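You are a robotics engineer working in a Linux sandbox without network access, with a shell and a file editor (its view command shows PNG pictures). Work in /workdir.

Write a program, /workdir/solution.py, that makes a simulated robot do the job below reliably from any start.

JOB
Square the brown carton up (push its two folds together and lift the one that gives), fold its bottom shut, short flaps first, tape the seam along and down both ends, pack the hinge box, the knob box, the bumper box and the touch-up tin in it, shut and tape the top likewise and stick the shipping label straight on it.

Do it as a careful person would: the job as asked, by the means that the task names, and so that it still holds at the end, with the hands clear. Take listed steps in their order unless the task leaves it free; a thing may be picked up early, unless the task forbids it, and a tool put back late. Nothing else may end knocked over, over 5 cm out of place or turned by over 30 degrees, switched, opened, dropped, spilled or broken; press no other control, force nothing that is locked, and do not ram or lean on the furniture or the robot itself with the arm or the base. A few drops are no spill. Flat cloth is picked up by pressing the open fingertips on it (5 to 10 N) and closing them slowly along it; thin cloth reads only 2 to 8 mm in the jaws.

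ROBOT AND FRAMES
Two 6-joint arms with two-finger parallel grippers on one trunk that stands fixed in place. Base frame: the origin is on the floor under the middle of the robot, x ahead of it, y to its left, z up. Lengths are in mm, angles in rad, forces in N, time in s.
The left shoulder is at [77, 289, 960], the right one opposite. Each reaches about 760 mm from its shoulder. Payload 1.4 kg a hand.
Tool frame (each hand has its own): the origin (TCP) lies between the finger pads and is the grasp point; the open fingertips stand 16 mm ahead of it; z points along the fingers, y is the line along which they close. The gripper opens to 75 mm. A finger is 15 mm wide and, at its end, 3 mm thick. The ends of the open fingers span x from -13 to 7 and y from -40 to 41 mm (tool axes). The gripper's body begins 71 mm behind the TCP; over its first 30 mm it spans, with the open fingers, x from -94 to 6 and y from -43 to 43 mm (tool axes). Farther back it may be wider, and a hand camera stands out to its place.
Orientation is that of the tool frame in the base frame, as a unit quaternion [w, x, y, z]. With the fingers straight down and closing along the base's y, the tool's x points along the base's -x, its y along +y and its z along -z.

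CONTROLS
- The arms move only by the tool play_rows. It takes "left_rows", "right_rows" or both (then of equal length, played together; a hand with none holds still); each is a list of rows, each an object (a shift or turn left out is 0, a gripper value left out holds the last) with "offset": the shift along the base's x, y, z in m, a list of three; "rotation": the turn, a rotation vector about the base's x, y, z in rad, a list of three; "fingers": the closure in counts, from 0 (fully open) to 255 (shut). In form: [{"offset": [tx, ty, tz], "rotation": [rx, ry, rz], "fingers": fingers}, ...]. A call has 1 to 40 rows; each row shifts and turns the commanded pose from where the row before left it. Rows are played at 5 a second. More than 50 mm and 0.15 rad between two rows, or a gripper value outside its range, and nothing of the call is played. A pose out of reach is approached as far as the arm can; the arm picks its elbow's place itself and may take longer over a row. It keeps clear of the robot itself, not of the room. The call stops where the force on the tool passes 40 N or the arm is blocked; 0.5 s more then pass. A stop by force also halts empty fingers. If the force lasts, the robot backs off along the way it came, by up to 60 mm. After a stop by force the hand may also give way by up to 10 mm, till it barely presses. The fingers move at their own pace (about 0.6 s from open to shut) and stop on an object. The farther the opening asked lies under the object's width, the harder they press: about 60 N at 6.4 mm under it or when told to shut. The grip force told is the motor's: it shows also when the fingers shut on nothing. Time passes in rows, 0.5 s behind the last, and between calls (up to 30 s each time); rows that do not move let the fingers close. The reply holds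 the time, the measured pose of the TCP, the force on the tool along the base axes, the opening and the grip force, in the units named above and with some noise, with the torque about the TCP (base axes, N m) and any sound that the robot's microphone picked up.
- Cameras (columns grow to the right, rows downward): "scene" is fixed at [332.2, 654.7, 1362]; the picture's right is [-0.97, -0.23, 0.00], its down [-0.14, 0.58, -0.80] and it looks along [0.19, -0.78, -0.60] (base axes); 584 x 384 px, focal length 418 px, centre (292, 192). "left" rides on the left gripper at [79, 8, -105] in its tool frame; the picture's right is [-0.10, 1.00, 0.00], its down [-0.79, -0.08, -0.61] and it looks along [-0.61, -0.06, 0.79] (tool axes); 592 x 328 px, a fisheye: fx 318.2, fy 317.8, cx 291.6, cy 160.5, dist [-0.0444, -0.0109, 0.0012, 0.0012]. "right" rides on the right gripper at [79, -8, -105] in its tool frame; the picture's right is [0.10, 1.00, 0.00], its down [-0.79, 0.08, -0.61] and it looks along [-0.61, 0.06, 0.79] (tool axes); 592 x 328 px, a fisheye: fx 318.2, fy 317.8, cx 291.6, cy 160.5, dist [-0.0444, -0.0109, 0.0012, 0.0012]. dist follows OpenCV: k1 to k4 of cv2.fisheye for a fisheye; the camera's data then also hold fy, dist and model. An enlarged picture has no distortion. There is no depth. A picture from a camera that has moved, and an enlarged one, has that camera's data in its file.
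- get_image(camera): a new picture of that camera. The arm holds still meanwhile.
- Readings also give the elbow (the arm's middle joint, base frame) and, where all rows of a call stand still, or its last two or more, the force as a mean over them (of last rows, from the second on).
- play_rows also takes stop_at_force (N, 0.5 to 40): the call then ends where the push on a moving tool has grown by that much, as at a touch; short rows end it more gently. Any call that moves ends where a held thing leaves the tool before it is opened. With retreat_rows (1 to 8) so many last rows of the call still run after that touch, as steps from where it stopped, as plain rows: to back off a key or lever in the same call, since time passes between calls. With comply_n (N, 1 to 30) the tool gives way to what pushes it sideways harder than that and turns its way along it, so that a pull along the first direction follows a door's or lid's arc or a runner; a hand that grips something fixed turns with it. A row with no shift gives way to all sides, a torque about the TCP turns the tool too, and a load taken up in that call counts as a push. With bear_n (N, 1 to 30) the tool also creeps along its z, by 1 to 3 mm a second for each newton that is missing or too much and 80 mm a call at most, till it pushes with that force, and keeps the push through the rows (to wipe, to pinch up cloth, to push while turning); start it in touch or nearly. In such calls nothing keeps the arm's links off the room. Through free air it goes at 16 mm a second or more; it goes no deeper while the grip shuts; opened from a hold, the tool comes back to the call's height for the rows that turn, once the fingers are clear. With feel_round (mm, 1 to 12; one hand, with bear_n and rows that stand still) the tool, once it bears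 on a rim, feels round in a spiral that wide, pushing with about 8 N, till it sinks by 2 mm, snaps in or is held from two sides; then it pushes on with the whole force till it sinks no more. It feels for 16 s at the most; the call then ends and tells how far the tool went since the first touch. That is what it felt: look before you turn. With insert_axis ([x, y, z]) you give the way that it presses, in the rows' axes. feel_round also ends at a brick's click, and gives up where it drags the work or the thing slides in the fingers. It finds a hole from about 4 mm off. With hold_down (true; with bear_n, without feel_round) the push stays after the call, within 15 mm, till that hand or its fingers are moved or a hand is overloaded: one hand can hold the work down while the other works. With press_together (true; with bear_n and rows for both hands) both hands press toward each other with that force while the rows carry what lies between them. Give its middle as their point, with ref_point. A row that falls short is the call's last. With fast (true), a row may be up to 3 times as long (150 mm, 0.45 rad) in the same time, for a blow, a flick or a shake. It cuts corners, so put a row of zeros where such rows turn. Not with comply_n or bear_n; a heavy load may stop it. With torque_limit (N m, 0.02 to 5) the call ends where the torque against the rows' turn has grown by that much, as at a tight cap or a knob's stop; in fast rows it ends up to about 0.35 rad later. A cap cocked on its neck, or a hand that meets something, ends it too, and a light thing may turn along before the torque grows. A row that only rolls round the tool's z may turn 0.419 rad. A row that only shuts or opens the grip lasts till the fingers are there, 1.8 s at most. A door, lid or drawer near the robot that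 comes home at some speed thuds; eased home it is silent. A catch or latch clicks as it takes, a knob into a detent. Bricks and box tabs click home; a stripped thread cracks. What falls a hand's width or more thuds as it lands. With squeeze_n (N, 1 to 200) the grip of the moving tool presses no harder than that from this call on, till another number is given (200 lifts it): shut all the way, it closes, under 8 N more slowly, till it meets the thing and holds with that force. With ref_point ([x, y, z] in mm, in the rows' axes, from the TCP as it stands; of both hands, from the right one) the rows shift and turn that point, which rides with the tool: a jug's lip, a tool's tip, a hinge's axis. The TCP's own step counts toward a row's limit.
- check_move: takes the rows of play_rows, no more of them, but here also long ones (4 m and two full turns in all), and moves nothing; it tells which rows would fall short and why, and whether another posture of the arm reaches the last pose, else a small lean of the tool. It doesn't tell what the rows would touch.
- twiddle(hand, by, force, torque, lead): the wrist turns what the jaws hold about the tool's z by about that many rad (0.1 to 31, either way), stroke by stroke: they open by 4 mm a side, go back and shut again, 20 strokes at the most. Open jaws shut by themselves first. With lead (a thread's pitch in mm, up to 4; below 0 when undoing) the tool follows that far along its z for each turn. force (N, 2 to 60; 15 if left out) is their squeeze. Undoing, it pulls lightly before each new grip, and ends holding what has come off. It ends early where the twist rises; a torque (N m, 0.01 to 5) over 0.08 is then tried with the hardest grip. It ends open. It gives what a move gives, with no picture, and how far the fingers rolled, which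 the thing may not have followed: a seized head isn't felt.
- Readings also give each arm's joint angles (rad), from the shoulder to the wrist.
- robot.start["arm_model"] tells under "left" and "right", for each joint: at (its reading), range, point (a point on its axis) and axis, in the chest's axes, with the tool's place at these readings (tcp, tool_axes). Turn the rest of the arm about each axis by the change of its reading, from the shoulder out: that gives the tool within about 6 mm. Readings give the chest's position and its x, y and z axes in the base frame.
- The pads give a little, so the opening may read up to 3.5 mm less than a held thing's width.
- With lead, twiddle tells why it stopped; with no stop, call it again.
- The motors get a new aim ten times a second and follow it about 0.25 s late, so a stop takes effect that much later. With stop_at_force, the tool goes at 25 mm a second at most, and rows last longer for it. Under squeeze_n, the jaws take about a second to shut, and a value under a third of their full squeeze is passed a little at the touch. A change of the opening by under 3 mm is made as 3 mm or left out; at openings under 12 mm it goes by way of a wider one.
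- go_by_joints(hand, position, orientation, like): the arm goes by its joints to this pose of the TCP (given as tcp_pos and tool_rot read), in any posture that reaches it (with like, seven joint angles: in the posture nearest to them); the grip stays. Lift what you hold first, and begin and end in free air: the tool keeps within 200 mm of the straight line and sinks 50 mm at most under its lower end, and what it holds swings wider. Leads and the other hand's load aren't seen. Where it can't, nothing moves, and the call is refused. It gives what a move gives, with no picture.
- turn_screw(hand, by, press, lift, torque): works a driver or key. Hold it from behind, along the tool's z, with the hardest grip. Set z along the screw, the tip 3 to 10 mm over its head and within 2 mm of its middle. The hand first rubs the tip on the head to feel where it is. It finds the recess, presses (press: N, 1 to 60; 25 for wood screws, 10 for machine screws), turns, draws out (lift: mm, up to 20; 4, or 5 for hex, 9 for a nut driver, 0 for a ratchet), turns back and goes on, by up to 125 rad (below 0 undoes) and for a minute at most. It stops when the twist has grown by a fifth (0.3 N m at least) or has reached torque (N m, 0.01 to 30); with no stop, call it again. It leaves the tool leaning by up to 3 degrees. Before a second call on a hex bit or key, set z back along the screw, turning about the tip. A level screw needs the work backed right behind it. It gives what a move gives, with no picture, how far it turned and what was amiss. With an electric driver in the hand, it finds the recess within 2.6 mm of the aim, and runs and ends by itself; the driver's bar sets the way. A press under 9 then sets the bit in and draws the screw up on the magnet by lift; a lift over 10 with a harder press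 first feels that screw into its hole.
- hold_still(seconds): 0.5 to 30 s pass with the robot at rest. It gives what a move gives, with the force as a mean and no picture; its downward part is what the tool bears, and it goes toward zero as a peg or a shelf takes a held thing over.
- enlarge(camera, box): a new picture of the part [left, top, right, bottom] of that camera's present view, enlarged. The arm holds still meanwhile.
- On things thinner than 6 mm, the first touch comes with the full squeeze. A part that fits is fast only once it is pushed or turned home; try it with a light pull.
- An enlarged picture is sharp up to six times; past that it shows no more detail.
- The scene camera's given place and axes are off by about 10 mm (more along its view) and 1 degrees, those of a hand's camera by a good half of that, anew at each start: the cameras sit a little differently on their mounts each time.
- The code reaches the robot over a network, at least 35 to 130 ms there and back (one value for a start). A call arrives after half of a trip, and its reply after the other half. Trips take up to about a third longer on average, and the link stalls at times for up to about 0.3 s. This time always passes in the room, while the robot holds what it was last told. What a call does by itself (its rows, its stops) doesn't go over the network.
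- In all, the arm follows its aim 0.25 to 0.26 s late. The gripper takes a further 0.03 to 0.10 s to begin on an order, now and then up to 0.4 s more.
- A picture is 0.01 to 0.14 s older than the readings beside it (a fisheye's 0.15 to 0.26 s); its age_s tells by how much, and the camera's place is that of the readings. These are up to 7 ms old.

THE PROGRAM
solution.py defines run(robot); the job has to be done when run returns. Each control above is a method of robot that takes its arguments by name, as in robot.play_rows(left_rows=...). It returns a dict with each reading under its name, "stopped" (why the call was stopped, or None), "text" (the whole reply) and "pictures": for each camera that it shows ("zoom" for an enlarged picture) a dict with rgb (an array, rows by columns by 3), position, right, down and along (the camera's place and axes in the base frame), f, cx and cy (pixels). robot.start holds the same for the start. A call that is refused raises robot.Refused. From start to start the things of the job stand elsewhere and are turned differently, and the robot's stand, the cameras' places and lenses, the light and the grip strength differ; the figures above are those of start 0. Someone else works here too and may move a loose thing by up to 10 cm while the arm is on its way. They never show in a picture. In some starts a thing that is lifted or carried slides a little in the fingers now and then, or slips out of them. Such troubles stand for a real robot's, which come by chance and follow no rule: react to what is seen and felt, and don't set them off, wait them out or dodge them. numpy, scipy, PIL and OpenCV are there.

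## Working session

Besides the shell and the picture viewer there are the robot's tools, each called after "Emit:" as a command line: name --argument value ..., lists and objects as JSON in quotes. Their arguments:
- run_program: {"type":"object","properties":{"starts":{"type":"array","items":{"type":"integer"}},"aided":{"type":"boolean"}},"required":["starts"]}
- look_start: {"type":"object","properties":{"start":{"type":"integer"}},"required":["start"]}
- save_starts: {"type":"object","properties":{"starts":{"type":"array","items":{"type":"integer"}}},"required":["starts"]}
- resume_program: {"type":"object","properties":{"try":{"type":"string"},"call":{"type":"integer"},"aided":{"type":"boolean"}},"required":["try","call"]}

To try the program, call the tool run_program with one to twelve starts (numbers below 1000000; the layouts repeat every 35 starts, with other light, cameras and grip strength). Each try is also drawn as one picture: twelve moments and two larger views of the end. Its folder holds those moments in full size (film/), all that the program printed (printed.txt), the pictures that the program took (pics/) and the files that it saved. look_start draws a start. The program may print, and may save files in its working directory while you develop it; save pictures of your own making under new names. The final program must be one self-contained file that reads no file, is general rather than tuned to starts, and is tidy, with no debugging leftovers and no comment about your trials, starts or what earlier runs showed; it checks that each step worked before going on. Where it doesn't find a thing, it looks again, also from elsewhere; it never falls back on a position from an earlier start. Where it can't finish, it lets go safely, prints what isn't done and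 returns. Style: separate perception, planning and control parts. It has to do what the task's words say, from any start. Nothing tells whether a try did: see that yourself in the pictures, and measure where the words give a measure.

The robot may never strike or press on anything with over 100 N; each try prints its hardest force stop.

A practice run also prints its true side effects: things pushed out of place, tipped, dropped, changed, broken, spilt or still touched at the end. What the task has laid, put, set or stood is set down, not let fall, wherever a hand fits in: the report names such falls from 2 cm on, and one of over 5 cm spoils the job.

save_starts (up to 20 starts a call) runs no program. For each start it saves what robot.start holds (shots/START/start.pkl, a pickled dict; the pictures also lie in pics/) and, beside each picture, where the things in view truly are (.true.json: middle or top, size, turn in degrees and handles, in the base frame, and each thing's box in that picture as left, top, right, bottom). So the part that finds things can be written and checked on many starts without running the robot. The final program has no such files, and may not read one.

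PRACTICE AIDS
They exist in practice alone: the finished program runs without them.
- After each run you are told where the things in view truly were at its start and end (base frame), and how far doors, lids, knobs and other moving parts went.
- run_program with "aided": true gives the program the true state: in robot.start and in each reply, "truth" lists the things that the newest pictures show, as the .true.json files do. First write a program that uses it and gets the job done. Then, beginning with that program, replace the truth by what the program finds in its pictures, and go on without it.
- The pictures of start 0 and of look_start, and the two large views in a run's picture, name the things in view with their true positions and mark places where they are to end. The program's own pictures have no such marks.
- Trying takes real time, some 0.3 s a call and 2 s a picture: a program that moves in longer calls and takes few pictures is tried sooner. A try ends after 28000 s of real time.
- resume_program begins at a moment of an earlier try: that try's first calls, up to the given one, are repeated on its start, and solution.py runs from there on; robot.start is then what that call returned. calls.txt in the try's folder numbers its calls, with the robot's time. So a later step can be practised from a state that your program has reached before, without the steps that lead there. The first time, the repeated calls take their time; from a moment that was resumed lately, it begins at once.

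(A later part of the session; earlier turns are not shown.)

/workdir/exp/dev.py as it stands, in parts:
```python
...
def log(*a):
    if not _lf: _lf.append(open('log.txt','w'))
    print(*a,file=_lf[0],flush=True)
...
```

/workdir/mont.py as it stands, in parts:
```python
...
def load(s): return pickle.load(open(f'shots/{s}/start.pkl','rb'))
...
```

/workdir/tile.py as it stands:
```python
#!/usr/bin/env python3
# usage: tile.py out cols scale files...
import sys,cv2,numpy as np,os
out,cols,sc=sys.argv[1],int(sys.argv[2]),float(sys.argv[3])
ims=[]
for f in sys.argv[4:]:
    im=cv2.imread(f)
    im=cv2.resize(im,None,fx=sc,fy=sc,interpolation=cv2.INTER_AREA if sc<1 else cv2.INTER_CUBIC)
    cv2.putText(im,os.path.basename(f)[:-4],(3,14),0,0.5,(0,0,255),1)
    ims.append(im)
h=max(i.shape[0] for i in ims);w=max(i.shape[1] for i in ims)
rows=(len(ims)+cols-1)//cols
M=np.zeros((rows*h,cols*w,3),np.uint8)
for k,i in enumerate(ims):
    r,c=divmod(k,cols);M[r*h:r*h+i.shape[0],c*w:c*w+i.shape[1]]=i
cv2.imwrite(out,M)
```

```bash
cd /workdir && cat exp/e10.py exp/e11.py exp/e5.py exp/e6.py; ls runs; ls start0/pics
```

```text
def lying(robot):
    c=robot.T['brown carton']; R=rz(c['yaw']+90); return Pose(vec(c['centre'][0],c['centre'][1],740)+120*R[:,1],R)
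def run(robot):
    robot,H=setup(robot); Z=lambda: zoomat(robot,[430,50,850],250)
    L=lying(robot)
    def fork(a,force=(0,0,0),out=0.,drop=None):
        tilt=np.interp(a,(15,70,100,150),(14,10,42,24)); R=rx(tilt)@ry(-np.interp(a,(60,150),(0,25)))@DOWN
        r=172-np.interp(a,(15,50,90,150),(0,10,20,19)); w=np.interp(a,(90,105),(0,36))
        P=vec(0,-240-r*cosd(a)-2*sind(a),r*sind(a))
        return Aim(L@at_tip(P+w/2*R[:,1]-out*R[:,2],R),L.R@vec(*force),w)
    def stop(f,tilt=45,dy=0,dz=0): return Aim(L@at_tip([0,5+dy,dz],rx(-tilt)@DOWN),L.R@vec(0,-f*0.6,-(5+f*0.2)*(dz==0)),0)
    H.move(left=stop(0,10,18,80))
    H.move(left=stop(0,10,18,1),speed=60)
    H.move(left=stop(0,10,-45,1),speed=50)
    H.move(left=stop(0,40,-40,0),speed=100); Z(); L=lying(robot)
    a=fork(0); H.move(right=Aim(a.pose.shifted([0,-15,90]),fingers=0),left=stop(0,42))
    H.move(right=Aim(a.pose.shifted([0,-15,0]),(0,0,-2)),speed=60)
    H.move(left=stop(8,42),right=[fork(0),fork(0,(0,8,0))],speed=50)
    H.move(right=fork(11,(0,8,0)),speed=50); Z()
    for f in (14,14,18,18,8):
        H.move(left=stop(f,42),right=fork(11,(0,f,0)),speed=50,rest=4); log(tline(robot.now))
    H.move(right=[fork(a,(0,5*cosd(a)+2*sind(a),min(0,2*cosd(a)-4*sind(a)))) for a in range(20,101,10)],speed=60); Z()
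    H.move(right=fork(105,(0,0,-5)),speed=60); log(tline(robot.now))
    if not globals().get('DRY') and robot.T['left wall']['now']<90: return
    H.move(left=[stop(0,50,50,50),Aim(L@at_tip([-30,130,170],rx(-30)@ry(-20)@DOWN))],speed=80); Z()
    H.move(right=[fork(a,(0,4*cosd(a)+1,-5)) for a in (115,125,135,146)],speed=60); Z()
    H.move(right=[fork(a,(0,0,-f)) for a,f in ((135,4),(120,3),(105,2),(90,0))]+[fork(85,out=50)],speed=60); Z()
def lying(robot):
    c=robot.T['brown carton']; R=rz(c['yaw']+90); return Pose(vec(c['centre'][0],c['centre'][1],740)+120*R[:,1],R)
def run(robot):
    robot,H=setup(robot)
    def th():
        T=robot.now
        return T['left wall']['now'] if 'left wall' in T else 180-T['back wall']['now']
    def stop(f,tilt=45,dy=0,dz=0): return Aim(L@at_tip([0,5+dy,dz],rx(-tilt)@DOWN),L.R@vec(0,-f*0.6,-(5+f*0.2)*(dz==0)),0)
    def K(h,f,tilt,dy=0): return Aim(L@at_tip([0,-np.sqrt(414**2-h*h)-dy,h],rx(tilt)@DOWN),L.R@vec(0,f,-f*h/414),0)
    for f,tr,tl in ((8,14,42),(14,14,42),(20,14,42),(8,28,42),(14,28,42),(8,3,42),(14,3,42),(8,14,15),(14,14,15),(14,28,15),(14,14,28),(20,20,28)):
        robot.get_image(camera='scene'); L=lying(robot); out=[th()]
        H.move(left=stop(0,tl,3,1),right=K(0,0,tr,6),speed=100)
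        H.move(left=[stop(0,tl),stop(f,tl)],right=[K(0,0,tr),K(0,f,tr)],speed=80)
        for h in range(15,106,15):
            H.move(right=K(h,f,tr),speed=60); out.append(th())
            if th()>6: break
        log('RES',f,tr,tl,out,'tilt',robot.T['brown carton']['tilt'])
        H.move(left=stop(2,tl),right=K(h,2,tr),speed=150); H.move(right=[K(0,0,tr),K(0,0,tr,10)],speed=80)
        if th()>2.2:
            H.move(left=[stop(0,15,10,30),stop(0,15,-170,30),Aim(stop(0,15,-170,12).pose,(0,0,-5)),stop(0,15,-170,35),stop(0,15,15,35),stop(0,15,15,1)],speed=150)
def run(robot):
    robot,H=setup(robot)
    RL=rx(-10)@DOWN; RR=rx(25)@DOWN
    H.move(left=Aim(at_tip([425,295,820],RL),fingers=0),right=Aim(at_tip([425,-232,840],RR),fingers=0))
    H.move(left=Aim(at_tip([422,295,740],RL),(0,0,-2)),right=Aim(at_tip([422,-232,740],RR),(0,0,-2)),speed=60)
    H.move(left=Aim(at_tip([422,202,740],RL),(0,0,-1)),speed=50)
    RL=rx(-45)@DOWN
    H.move(left=Aim(at_tip([422,202,740],RL),(0,0,-5)))
    L=lambda f: Aim(at_tip([422,202,740],RL),(0,-f*0.6,-5-f*0.2))
    H.move(left=L(8),right=[at_tip([422,-217,741],RR),Aim(at_tip([422,-217,741],RR),(0,8,0))],speed=50)
    H.move(right=Aim(at_tip([422,-215,775],RR),(0,8,0)),speed=50)
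    zoomat(robot,[422,0,800],200)
    for f in (14,18,21,24,27,5):
        H.move(left=L(f),right=Aim(at_tip([422,-215,775],RR),(0,f,0)),speed=50); log(tline(robot.now))
    zoomat(robot,[422,0,800],200)
    def arc(a,f=2): return Aim(at_tip([422,-43-175*cosd(a)+3*sind(a),741+168*sind(a)-12],rx(25+a/4)@DOWN),(0,f,0))
    H.move(right=[arc(a,4) for a in (20,30,40,50)]+[arc(60,1)],speed=50); log(tline(robot.now))
    H.move(left=Aim(at_tip([422,202,741],rx(-56)@DOWN),(0,0,-3)))
    for a in (50,40,30,40,50,60,70,80,90,80,70,60,50,40,60,80,90,100,110,120,130,120,110,100,90,80,70,60,50):
        H.move(right=arc(a,0),speed=40); log('   ',a,tline(robot.now))
        if a in(130,90): zoomat(robot,[422,50,820],200)
def run(robot):
    robot,H=setup(robot)
    a=28
    RR=ry(16)@rz(-a)@rx(90)@DOWN; RL=ry(16)@rz(a)@rx(-90)@DOWN
    H.move(left=[at_tip([425,235,770],rx(-56)@DOWN),Aim(at_tip([434,240,872],RL),fingers=50)],speed=100)
    H.move(right=Aim(at_tip([430,-38,890],RR)),speed=60)
    H.move(right=Aim(at_tip([434,-38,872],RR),fingers=50),speed=30)
    zoomat(robot,[430,50,850],250)
    def clamp(B,f):
        return dict(left=Aim(B@at_tip([0,122,0],RL),B.R@vec(0,-f,0)),right=Aim(B@at_tip([0,-122,0],RR),B.R@vec(0,f,0)))
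    def path(Bs,f): 
        c=[clamp(B,f) for B in Bs]; return {h:[x[h] for x in c] for h in SIDE}
    H.move(**clamp(Pose([434,88,872]),0),speed=40)
    H.move(**clamp(Pose([434,88,872]),7),speed=40)
    zoomat(robot,[430,50,850],250)
    H.move(**path([Pose([434,70,900]),Pose([434,50,950],ry(25)),Pose([450,40,955],ry(45))],7),speed=80)
    zoomat(robot,[430,50,850],250)
    H.move(**path([Pose([470,40,945],ry(70)),Pose([480,40,905],ry(90))],7),speed=80)
    zoomat(robot,[430,50,850],250)
    H.move(**path([Pose([480,40,872],ry(90))],7),speed=40)
    zoomat(robot,[430,50,850],250)
    H.move(**path([Pose([480,40,872],ry(90))],0),speed=40)
    H.move(left=H.left.aim.pose.shifted([0,40,0]),right=H.right.aim.pose.shifted([0,-40,0]),speed=40)
    zoomat(robot,[430,50,850],250)
002_start1
004_start9
005_start9
006_start9
007_start34
008_start8
009_start8
010_start8
011_start34
011_start9
012_start8
013_start8
014_start8
015_start8
016_start8
017_start8
018_start8
019_start8
020_start8
021_start8
022_start8
023_start8
024_start8
000_left.json
000_left.png
000_right.json
000_right.png
000_scene.json
000_scene.png
```

View /workdir/start0/pics/000_scene.png

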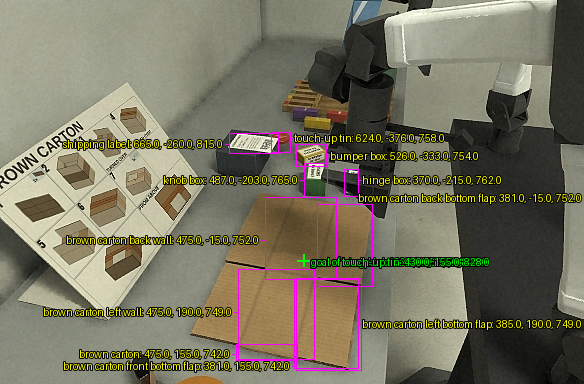

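```bash
cd /workdir && python3 - <<'E'
import json,glob
seen=set()
for f in sorted(glob.glob('shots/8/pics/*.true.json')):
    d=json.load(open(f))
    print({k:v for k,v in d.items() if k!='things'})
    for t in d['things']:
        if t['name'] not in seen: seen.add(t['name']); print(t)
E
grep -E "RES|T#|STOP|TEXT" runs/024_start8/log.txt | cut -c1-200
```

```text
{'time_s': 0.0}
{'name': 'brown carton', 'centre': [425.0, 155.0, 742.0], 'size': [240.0, 101.0, 4.0], 'yaw': -90.0, 'tilt': 0, 'foot_top_z': [740.0, 743.0]}
{'name': 'hinge box', 'centre': [325.0, -199.0, 762.0], 'size': [85.0, 52.0, 45.0], 'yaw': -158.0, 'tilt': 0, 'foot_top_z': [740.0, 785.0], 'box': [10, 32, 94, 132]}
{'name': 'brown carton inside', 'top': [380.0, 155.0, 828.0], 'size': [228.0, 158.0], 'yaw': -90.0}
{'name': 'knob box', 'centre': [343.0, -383.0, 765.0], 'size': [75.0, 52.0, 50.0], 'yaw': -12.0, 'tilt': 0, 'foot_top_z': [740.0, 790.0], 'box': [-34, 89, 14, 154]}
{'name': 'bumper box', 'centre': [368.0, -297.0, 754.0], 'size': [70.0, 45.0, 28.0], 'yaw': 104.0, 'tilt': 0, 'foot_top_z': [740.0, 768.0], 'box': [2, 98, 47, 150]}
{'name': 'touch-up tin', 'centre': [454.0, -314.0, 758.0], 'size': [54.0, 54.0, 36.0], 'yaw': -143.0, 'tilt': 0, 'foot_top_z': [740.0, 776.0], 'box': [22, 154, 56, 194]}
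{'name': 'shipping label', 'centre': [615.0, -260.0, 815.0], 'size': [76.0, 114.0, 0.0], 'yaw': -90.0, 'tilt': 0, 'foot_top_z': [814.0, 816.0], 'box': [59, 242, 79, 261]}
{'name': 'brown carton front bottom flap', 'centre': [331.0, 155.0, 742.0], 'handles': [[296.0, 194.0, 742.0]], 'moves': 'turns', 'axis': [0.0, 1.0, 0.0], 'pivot': [374.0, 155.0, 742.0], 'now': 0.0, 'shut_open': [90.0, 0.0], 'box': [214, -23, 455, 78]}
{'name': 'brown carton left bottom flap', 'centre': [335.0, 190.0, 749.0], 'handles': [[300.0, 163.0, 750.0]], 'moves': 'turns', 'axis': [0.0, -1.0, 0.03], 'pivot': [378.0, 190.0, 749.0], 'now': 0.0, 'shut_open': [90.0, 0.0], 'box': [290, -23, 456, 84]}
{'name': 'brown carton back bottom flap', 'centre': [331.0, -15.0, 752.0], 'handles': [[296.0, -54.0, 752.0]], 'moves': 'turns', 'axis': [0.0, -1.0, 0.0], 'pivot': [374.0, -15.0, 752.0], 'now': 0.0, 'shut_open': [90.0, 0.0], 'box': [71, -9, 293, 109]}
{'name': 'brown carton left wall', 'centre': [425.0, 190.0, 749.0], 'moves': 'turns', 'axis': [-1.0, 0.0, 0.0], 'pivot': [425.0, 105.0, 750.0], 'now': 2.0, 'shut_open': [90.0, 0.0], 'box': [296, 54, 447, 150]}
{'name': 'brown carton back wall', 'centre': [425.0, -15.0, 752.0], 'moves': 'turns', 'axis': [-1.0, 0.0, 0.0], 'pivot': [425.0, -135.0, 750.0], 'now': 178.0, 'shut_open': [90.0, 0.0], 'box': [97, 70, 306, 175]}
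{'name': 'brown carton front top flap', 'centre': [519.0, 155.0, 742.0], 'handles': [[554.0, 155.0, 742.0]], 'moves': 'turns', 'axis': [0.0, -1.0, 0.0], 'pivot': [476.0, 155.0, 742.0], 'now': 0.0, 'shut_open': [90.0, 0.0], 'box': [301, 149, 311, 200]}
{'name': 'brown carton left top flap', 'centre': [515.0, 190.0, 749.0], 'handles': [[550.0, 190.0, 749.0]], 'moves': 'turns', 'axis': [0.0, 1.0, -0.03], 'pivot': [472.0, 190.0, 749.0], 'now': 0.0, 'shut_open': [90.0, 0.0], 'box': [306, 131, 432, 203]}
{'name': 'brown carton back top flap', 'centre': [519.0, -15.0, 752.0], 'handles': [[554.0, -15.0, 752.0]], 'moves': 'turns', 'axis': [0.0, 1.0, 0.0], 'pivot': [476.0, -15.0, 752.0], 'now': 0.0, 'shut_open': [90.0, 0.0], 'box': [128, 152, 307, 215]}
{'name': 'red tape gun', 'centre': [444.0, 402.0, 769.0], 'size': [307.0, 125.0, 58.0], 'yaw': 5.0, 'tilt': 0, 'foot_top_z': [740.0, 798.0], 'handles': [[352.0, 377.0, 769.0]], 'box': [448, -16, 552, 210]}
{'time_s': 0.0}
{'time_s': 0.0}
RES 8 14 42 [2.0, 2.0, 2.0, 2.0, 2.0, 2.0, 2.0, 2.0] tilt 0
RES 14 14 42 [2.0, 2.0, 2.0, 2.0, 2.0, 2.0, 2.0, 2.0] tilt 0
RES 20 14 42 [2.0, 2.0, 2.0, 2.0, 2.0, 2.0, 2.0, 2.0] tilt 0
RES 8 28 42 [2.0, 2.0, 2.0, 2.0, 2.0, 2.0, 2.0, 2.0] tilt 0
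RES 14 28 42 [2.0, 2.0, 2.0, 2.0, 2.0, 2.0, 2.0, 2.0] tilt 0
RES 8 3 42 [2.0, 2.0, 2.0, 2.0, 2.0, 2.0, 2.0, 2.0] tilt 0
RES 14 3 42 [2.0, 2.0, 2.0, 2.0, 2.0, 2.0, 2.0, 2.0] tilt 0
RES 8 14 15 [2.0, 2.0, 2.0, 2.0, 2.0, 2.0, 2.0, 2.0] tilt 0
RES 14 14 15 [2.0, 2.0, 2.0, 2.0, 2.0, 2.0, 2.0, 2.0] tilt 0
RES 14 28 15 [2.0, 6.7] tilt 0
RES 14 14 28 [2.0, 2.0, 2.0, 2.0, 2.0, 2.0, 2.0, 2.0] tilt 0
RES 20 20 28 [2.0, 2.0, 2.0, 2.0, 2.0, 2.0, 2.0, 2.0] tilt 0
```

```bash
cd /workdir && cat exp/e4.py; cat exp/kin.py; ls runs/011_start9 runs/011_start9/pics | head -30; python3 - <<'E'
import pickle
L=pickle.load(open('runs/011_start9/log.pkl','rb'))
print(len(L),type(L[0]))
for x in L[:4]:
    print([ (k if not hasattr(v,'keys') else (k,list(v.keys()))) for k,v in x.items()] if isinstance(x,dict) else [type(y) for y in x])
E
```

```text
def run(robot):
    b=B(robot); rng=np.random.default_rng(1); log=[]
    def rnd(h,small):
        s=SIDE[h]
        for i in range(2000):
            if small: P=b.cp[h]+rng.normal(size=3)*20; R=rv(rng.normal(size=3)*0.1)@b.cR[h]
            else:
                P=np.array([rng.uniform(280,560),rng.uniform(230,430) if s>0 else rng.uniform(-300,0),rng.uniform(880,1050)])
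                R=rv([rng.uniform(-0.2,0.9)*-s,rng.uniform(-0.7,0.1),0])@RZ(rng.uniform(-100,30)*s)@DOWN
            if P[2]<870: continue
            ok=all(ik(h,b.cp[h]+(P-b.cp[h])*t,rv(logR(R@b.cR[h].T)*t)@b.cR[h])[1]>0.08 for t in np.linspace(0,1,12))
            if ok: return P,R
    log.append(dict(r=robot.start,cmd={h:(b.cp[h],b.cR[h]) for h in SIDE},pics=robot.start['pictures'],step=0))
    for i in range(60):
        small=i%2; step=[30,5,15,10][i%4]
        r=b.go(left=rnd('left',small),right=rnd('right',small),step=step,rstep=step/250)
        e=dict(r=r,cmd={h:(b.cp[h],b.cR[h]) for h in SIDE},step=step)
        if small:
            e['r2']=robot.hold_still(seconds=0.5)
            rs=[robot.get_image(camera=c) for c in ('left','right')]
            e['pics']={c:x['pictures'][c] for c,x in zip(('left','right'),rs)}; e['truth']=[x['truth'] for x in rs]
        log.append(e)
    pickle.dump(log,open('log.pkl','wb'))
    print(r.keys())
SIDE={'left':1,'right':-1}
LIM=np.array([[-2.58,3.02],[-1.536,2.059],[0.035,3.054],[-1.536,1.536],[0.035,3.107],[-2.059,2.059]])
def ik(h,p,R):
    s=SIDE[h]; p=np.asarray(p,float); z=R[:,2]
    w6=p-166.3*z-44.1*R[:,0]-np.array([60,300*s,960])
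    az=np.arctan2(w6[1],w6[0]); er=np.array([np.cos(az),np.sin(az),0]); et=np.array([-er[1],er[0],0]); ez=np.array([0,0,1.])
    pitch=np.arctan2(z@er,z[2])%(2*np.pi); side=np.arcsin(np.clip(z@et,-1,1))
    r=w6@er-74*np.sin(pitch)-20; hh=w6[2]-74*np.cos(pitch)
    d=np.hypot(r,hh); c=(d*d-264**2-252.2**2)/(2*264*252.2)
    bend=np.arccos(np.clip(c,-1,1))
    q2=np.arctan2(r,hh)-np.arctan2(252.2*np.sin(bend),264+252.2*np.cos(bend))
    q4=bend+0.2402; q5=pitch-q2-q4
    x0=np.cos(pitch)*er-np.sin(pitch)*ez
    roll=np.arctan2(np.cross(x0,R[:,0])@z,x0@R[:,0])
    q=np.array([-s*az,q2,q4,q5,np.pi/2+s*side,-s*roll])
    m=min((q-LIM[:,0]).min(),(LIM[:,1]-q).min(),(516.2-d)/100)
    return q,m
def proj(pic,P):
    d=np.atleast_2d(P)-pic['position']; x,y,z=d@pic['right'],d@pic['down'],d@pic['along']
    if 'dist' in pic:
        r=np.hypot(x,y)+1e-9; t=np.arctan2(r,z); k=pic['dist']; td=t*(1+k[0]*t**2+k[1]*t**4+k[2]*t**6+k[3]*t**8)
        return np.column_stack([pic['cx']+pic['f']*td*x/r,pic['cy']+pic['fy']*td*y/r])
    return np.column_stack([pic['cx']+pic['f']*x/z,pic['cy']+pic['f']*y/z])
def zoom(robot,cam,pic,P,rad):
    u,v=proj(pic,P)[0]; s=rad*pic['f']/np.linalg.norm(np.array(P)-pic['position']); H,W=pic['rgb'].shape[:2]
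    return robot.enlarge(camera=cam,box=[int(max(0,u-s*W/H)),int(max(0,v-s)),int(min(W,u+s*W/H)),int(min(H,v+s))])
def truth(robot,cam='scene',show=True):
    r=robot.get_image(camera=cam); T={t['name'].replace('brown carton ',''):t for t in r['truth']}
    if show:
        print('  T:',' | '.join(f"{n} {t['now']:.0f}" for n,t in T.items() if 'now' in t), [(T[n]['centre'],T[n]['yaw'],T[n]['tilt']) for n in ('brown carton',) if n in T])
    return T
RX=lambda d: rv([np.radians(d),0,0]); RY=lambda d: rv([0,np.radians(d),0]); RZ=lambda d: rv([0,0,np.radians(d)])
def tip(P,R): return (np.array(P,float)-R[:,2]*16,R)
def fk(h,q,full=False):
    s=SIDE[h]; az=-s*q[0]; er=np.array([np.cos(az),np.sin(az),0]); et=np.array([-er[1],er[0],0]); ez=np.array([0,0,1.])
    d=lambda a: np.sin(a)*er+np.cos(a)*ez
    pitch=q[1]+q[2]+q[3]; side=s*(q[4]-np.pi/2); roll=-s*q[5]
    z=np.cos(side)*d(pitch)+np.sin(side)*et; x0=d(pitch+np.pi/2); x=np.cos(roll)*x0+np.sin(roll)*np.cross(z,x0)
    p0=np.array([60,300*s,960.]); p1=p0+20*er; p2=p1+264*d(q[1]); p3=p2+252.2*d(q[1]+q[2]-0.2402); p4=p3+74*d(pitch); p=p4+166.3*z+44.1*x
    R=np.column_stack([x,np.cross(z,x),z])
    if full: return p,R,np.array([p0,p1,p2,p3,p4,p4]),np.array([-s*ez,et,et,et,-s*x0,-s*z])
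    return p,R
def jac(h,q):
    p,R,P,A=fk(h,q,True); return np.vstack([np.cross(A,p-P).T/1000,A.T])
def grav(h,q):
    p,R,P,A=fk(h,q,True)
    ms=[(1,1.47,(P[1]+P[2])/2),(2,0.98,(P[2]+P[3])/2),(3,0.47,P[3]+0.8*(P[4]-P[3])-A[4]*-SIDE[h]*55),(4,0.4,P[4]+R[:,2]*4),(5,0.7,P[4]+R[:,2]*80+R[:,0]*10)]
    return np.array([sum(np.cross(c-P[j],[0,0,-9.81*m])@A[j] for k,m,c in ms if k>=j) for j in range(6)])/1000
runs/011_start9:
calls.txt
film
film.png
log.pkl
pics
printed.txt
solution.py

runs/011_start9/pics:
000_left.json
000_left.png
000_right.json
000_right.png
000_scene.json
000_scene.png
005_left.json
005_left.png
006_right.json
006_right.png
011_left.json
011_left.png
012_right.json
012_right.png
017_left.json
017_left.png
018_right.json
018_right.png
023_left.json
023_left.png
61 <class 'dict'>
[('r', ['stopped', 'text', 'time_s', 'left_tcp_pos', 'left_tool_rot', 'left_ft_force', 'left_moment', 'left_width', 'left_grasp_force', 'left_joint angles', 'left_elbow', 'right_tcp_pos', 'right_tool_rot', 'right_ft_force', 'right_moment', 'right_width', 'right_grasp_force', 'right_joint angles', 'right_elbow', 'chest position', 'chest axes', 'truth', 'pictures', 'arm_model']), ('cmd', ['left', 'right']), ('pics', ['scene', 'right', 'left']), 'step']
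[('r', ['stopped', 'text', 'time_s', 'left_tcp_pos', 'left_tool_rot', 'left_ft_force', 'left_moment', 'left_width', 'left_grasp_force', 'left_joint angles', 'left_elbow', 'right_tcp_pos', 'right_tool_rot', 'right_ft_force', 'right_moment', 'right_width', 'right_grasp_force', 'right_joint angles', 'right_elbow', "left joints allow a turn about the tool's z of", "right joints allow a turn about the tool's z of", 'chest position', 'chest axes', 'truth', 'pictures']), ('cmd', ['left', 'right']), 'step']
[('r', ['stopped', 'text', 'time_s', 'left_tcp_pos', 'left_tool_rot', 'left_ft_force', 'left_moment', 'left_width', 'left_grasp_force', 'left_joint angles', 'left_elbow', 'right_tcp_pos', 'right_tool_rot', 'right_ft_force', 'right_moment', 'right_width', 'right_grasp_force', 'right_joint angles', 'right_elbow', "left joints allow a turn about the tool's z of", "right joints allow a turn about the tool's z of", 'chest position', 'chest axes', 'truth', 'pictures']), ('cmd', ['left', 'right']), 'step', ('r2', ['stopped', 'text', 'time_s', 'left_tcp_pos', 'left_tool_rot', 'left_ft_force', 'left_mean force', 'left_moment', 'left_width', 'left_grasp_force', 'left_joint angles', 'left_elbow', 'right_tcp_pos', 'right_tool_rot', 'right_ft_force', 'right_mean force', 'right_moment', 'right_width', 'right_grasp_force', 'right_joint angles', 'right_elbow', 'chest position', 'chest axes', 'truth', 'pictures']), ('pics', ['left', 'right']), 'truth']
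[('r', ['stopped', 'text', 'time_s', 'left_tcp_pos', 'left_tool_rot', 'left_ft_force', 'left_moment', 'left_width', 'left_grasp_force', 'left_joint angles', 'left_elbow', 'right_tcp_pos', 'right_tool_rot', 'right_ft_force', 'right_moment', 'right_width', 'right_grasp_force', 'right_joint angles', 'right_elbow', "left joints allow a turn about the tool's z of", "right joints allow a turn about the tool's z of", 'chest position', 'chest axes', 'truth', 'pictures']), ('cmd', ['left', 'right']), 'step']
```

```bash
cd /workdir && python3 - <<'E'
import pickle
L=pickle.load(open('runs/011_start9/log.pkl','rb'))
e=L[2]
for t in e['truth'][1]: print(t['name'],t.get('centre'),t.get('size'),t.get('yaw'),t.get('box'))
print({k:v for k,v in e['pics']['right'].items() if k!='rgb'})
print({k:v for k,v in L[0]['pics']['scene'].items() if k!='rgb'})
print(L[0]['r']['arm_model']['left'])
E
./tile.py v/a.png 3 0.8 runs/011_start9/pics/000_scene.png runs/011_start9/pics/0{05_left,06_right,11_left,12_right,17_left,18_right,23_left,24_right}.png
```

```text
brown carton [413.0, 203.0, 742.0] [240.0, 101.0, 4.0] -86.0 None
hinge box [447.0, -140.0, 762.0] [85.0, 52.0, 45.0] 25.0 None
brown carton inside None [228.0, 158.0] -86.0 None
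knob box [557.0, -145.0, 765.0] [75.0, 52.0, 50.0] 28.0 None
bumper box [562.0, -360.0, 754.0] [70.0, 45.0, 28.0] -42.0 None
touch-up tin [389.0, -241.0, 758.0] [54.0, 54.0, 36.0] 142.0 None
shipping label [693.0, -214.0, 815.0] [76.0, 114.0, 0.0] -76.0 None
red tape gun [467.0, 426.0, 769.0] [307.0, 125.0, 58.0] 8.0 None
brown carton right bottom flap [336.0, -7.0, 745.0] None None None
brown carton back bottom flap [330.0, 27.0, 752.0] None None None
brown carton right wall [426.0, -2.0, 745.0] None None None
brown carton left wall [410.0, 238.0, 749.0] None None None
brown carton back wall [424.0, 34.0, 752.0] None None None
brown carton left top flap [500.0, 244.0, 749.0] None None None
brown carton left bottom flap [321.0, 232.0, 749.0] None None None
brown carton front top flap [506.0, 209.0, 742.0] None None None
{'position': array([ 233.6, -181.2,  971.8]), 'right': array([-0.7304,  0.6268, -0.2714]), 'down': array([0.0168, 0.4138, 0.9102]), 'along': array([ 0.6828,  0.6602, -0.3128]), 'f': 318.2, 'cx': 291.6, 'cy': 160.5, 'fy': 317.8, 'dist': array([-0.0444, -0.0109,  0.0012,  0.0012]), 'model': 'fisheye', 'age_s': 0.192}
{'position': array([ 172.3, 1065.7, 1542. ]), 'right': array([-0.9448, -0.3276,  0.    ]), 'down': array([-0.1732,  0.4996, -0.8488]), 'along': array([ 0.278 , -0.8019, -0.5288]), 'f': 527.5, 'cx': 292.0, 'cy': 192.0, 'age_s': 0.095}
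{'at': [0.55798, 0.2892, 0.0, 1.56085, 1.27636, 1.55456, 0.54454], 'range': [[-2.58309, 3.01942], [-1.53589, 2.05949], [0.0, 0.0], [0.03491, 3.05433], [-1.53589, 1.53589], [0.03491, 3.10669], [-2.05949, 2.05949]], 'point': [[60.0, 300.0, -40.9], [77.0, 289.4, 0.0], [77.0, 289.4, 0.0], [140.8, 249.5, 253.0], [354.6, 116.1, 243.2], [389.1, 94.6, 169.8], [355.8, 114.7, 133.9]], 'axis': [[0.0, 0.0, -1.0], [0.5294, 0.8484, 0.0], [0.0, 0.0, 0.0], [0.5294, 0.8484, 0.0], [0.5294, 0.8484, 0.0], [0.8483, -0.5294, 0.0153], [-0.0044, 0.0218, 0.9998]], 'slides': [False, False, False, False, False, False, False], 'tcp': [312.4, 112.5, 2.7], 'tool_axes': [[-0.9999, 0.0135, -0.0047], [0.0136, 0.9997, -0.0217], [0.0044, -0.0218, -0.9998]]}
```

View /workdir/v/a.png

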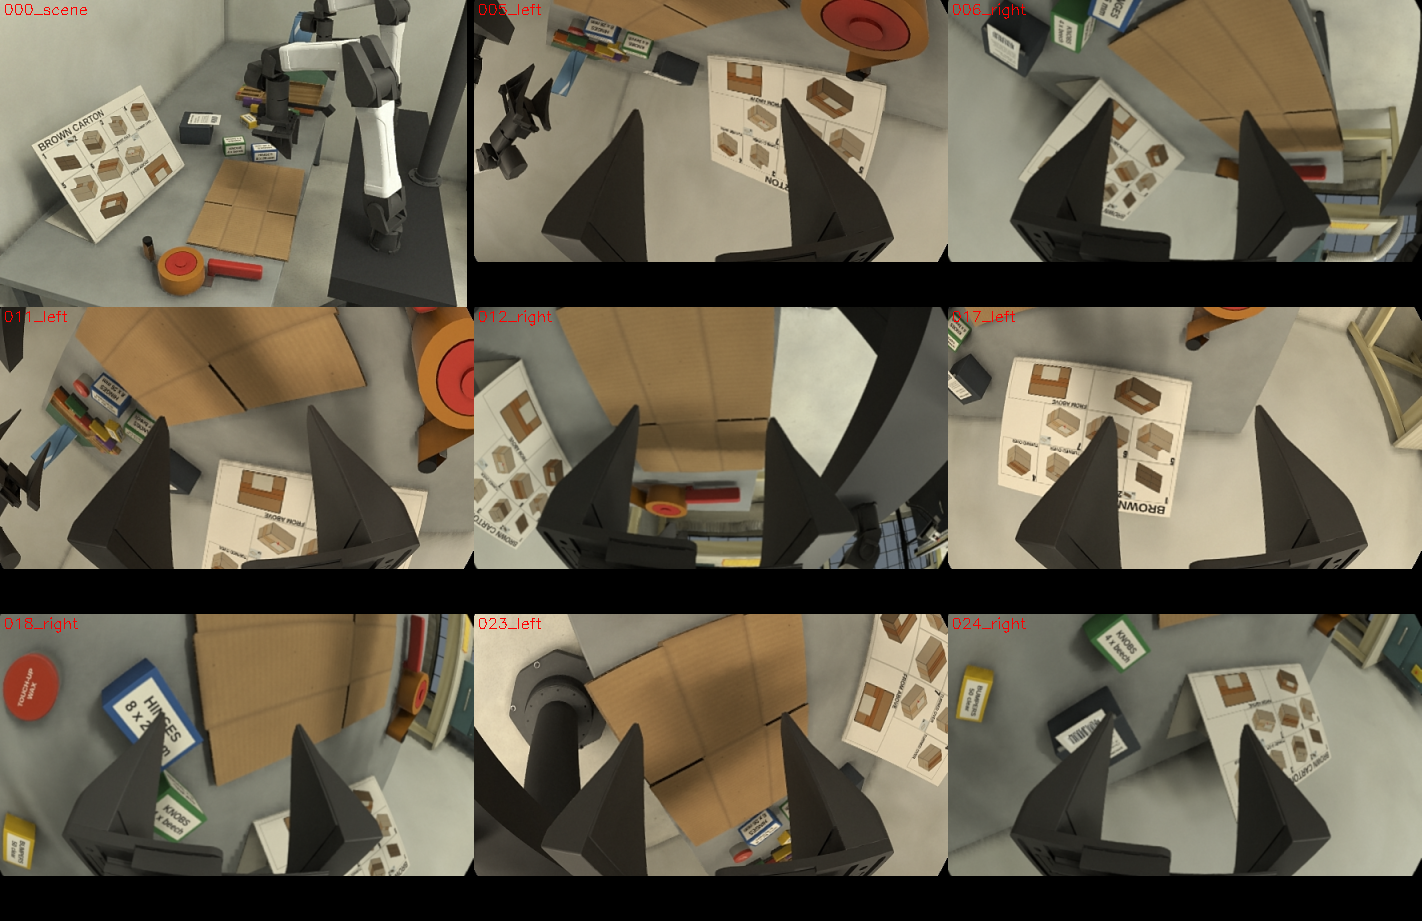

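```bash
cd /workdir && ./tile.py v/a.png 6 0.5 $(for i in $(seq 0 35); do ls shots/$i/pics/*scene.png; done)
```

```text
(no output)
```

View /workdir/v/a.png

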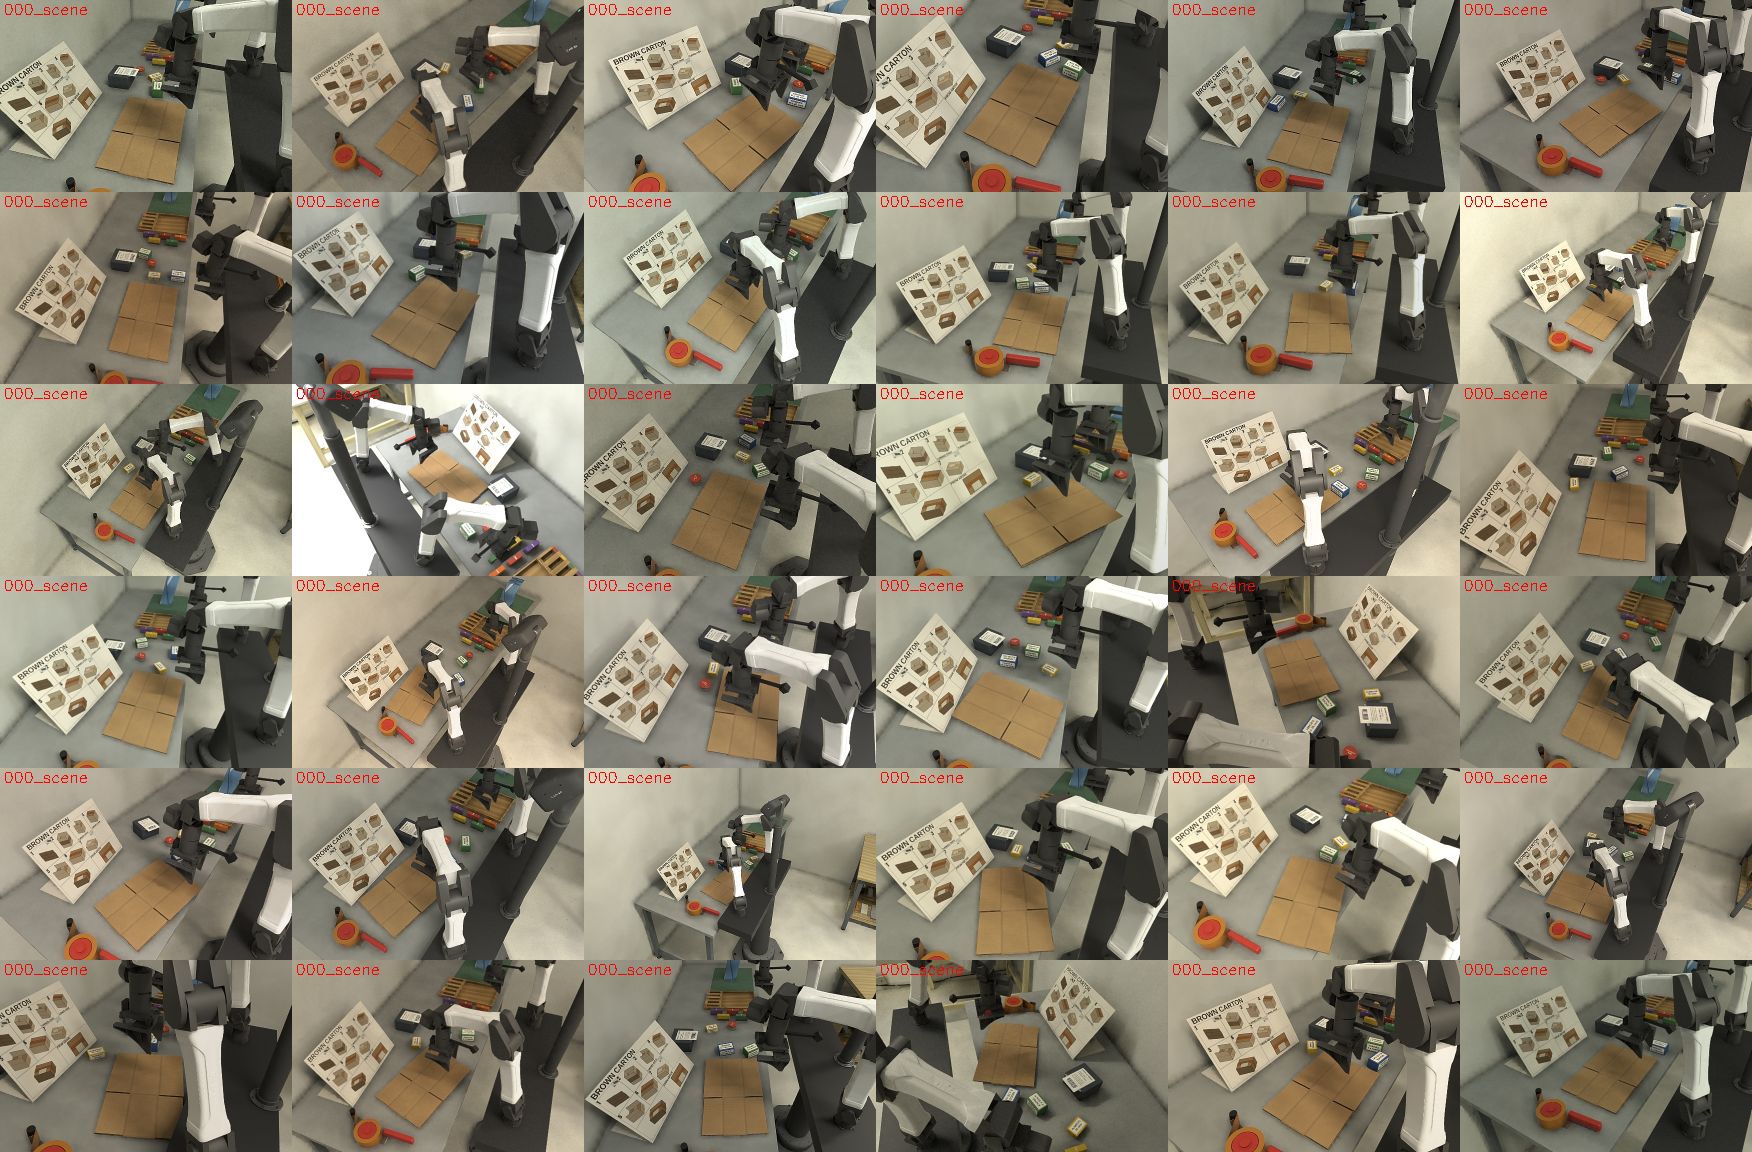

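```bash
cd /workdir && python3 - <<'E'
import pickle,numpy as np,cv2
# colour statistics: log-chromaticity pictures for a few hand views
L=pickle.load(open('runs/011_start9/log.pkl','rb'))
ims=[L[6]['pics']['right']['rgb'],L[4]['pics']['left']['rgb']]
for s in (13,11,6,30):
    d=pickle.load(open(f'shots/{s}/start.pkl','rb')); ims.append(d['pictures']['left']['rgb'])
rows=[]
for im in ims:
    f=cv2.GaussianBlur(im.astype(np.float32),(0,0),0.7)+4; l=np.log(f)
    a=l[...,0]-l[...,1]; b=l[...,1]-l[...,2]
    g=(np.hypot(a,b)<0.3)&(f.min(2)>60)&(f.max(2)<250); a0,b0=np.median(a[g]),np.median(b[g])
    br=(a-a0>0.15)&(a-a0<0.4)&(b-b0>0.25)&(b-b0<0.6)&(f[...,0]>70)
    print('wb',round(a0,2),round(b0,2),'grey level',np.median(f[g][:,1]).round(),'brown',np.percentile((a-a0)[br],[5,50,95]).round(2),np.percentile((b-b0)[br],[5,50,95]).round(2),np.percentile(f[br][:,0],[1,50,99]).round())
    v=np.dstack([np.clip((a-a0)*255+60,0,255),np.clip((b-b0)*200+60,0,255),np.clip(-(b-b0)*200+60,0,255)]).astype(np.uint8)
    rows.append(np.hstack([im,v]))
cv2.imwrite('v/a.png',cv2.resize(np.hstack([np.vstack(rows[:3]),np.vstack(rows[3:])])[...,::-1],None,fx=.75,fy=.75,interpolation=cv2.INTER_AREA))
E
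```

```text
wb -0.01 0.12 grey level 123.0 brown [0.2  0.22 0.23] [0.29 0.31 0.33] [ 85. 146. 156.]
wb 0.05 0.16 grey level 140.0 brown [0.2  0.21 0.25] [0.29 0.31 0.35] [ 88. 151. 176.]
wb 0.01 0.04 grey level 128.0 brown [0.21 0.22 0.23] [0.29 0.31 0.34] [ 78. 121. 151.]
wb 0.03 0.15 grey level 160.0 brown [0.18 0.2  0.23] [0.29 0.32 0.35] [ 91. 168. 196.]
wb 0.04 0.13 grey level 156.0 brown [0.19 0.21 0.26] [0.27 0.3  0.42] [ 86. 167. 195.]
wb -0.02 0.11 grey level 128.0 brown [0.2  0.22 0.23] [0.29 0.31 0.33] [ 83. 123. 147.]
```

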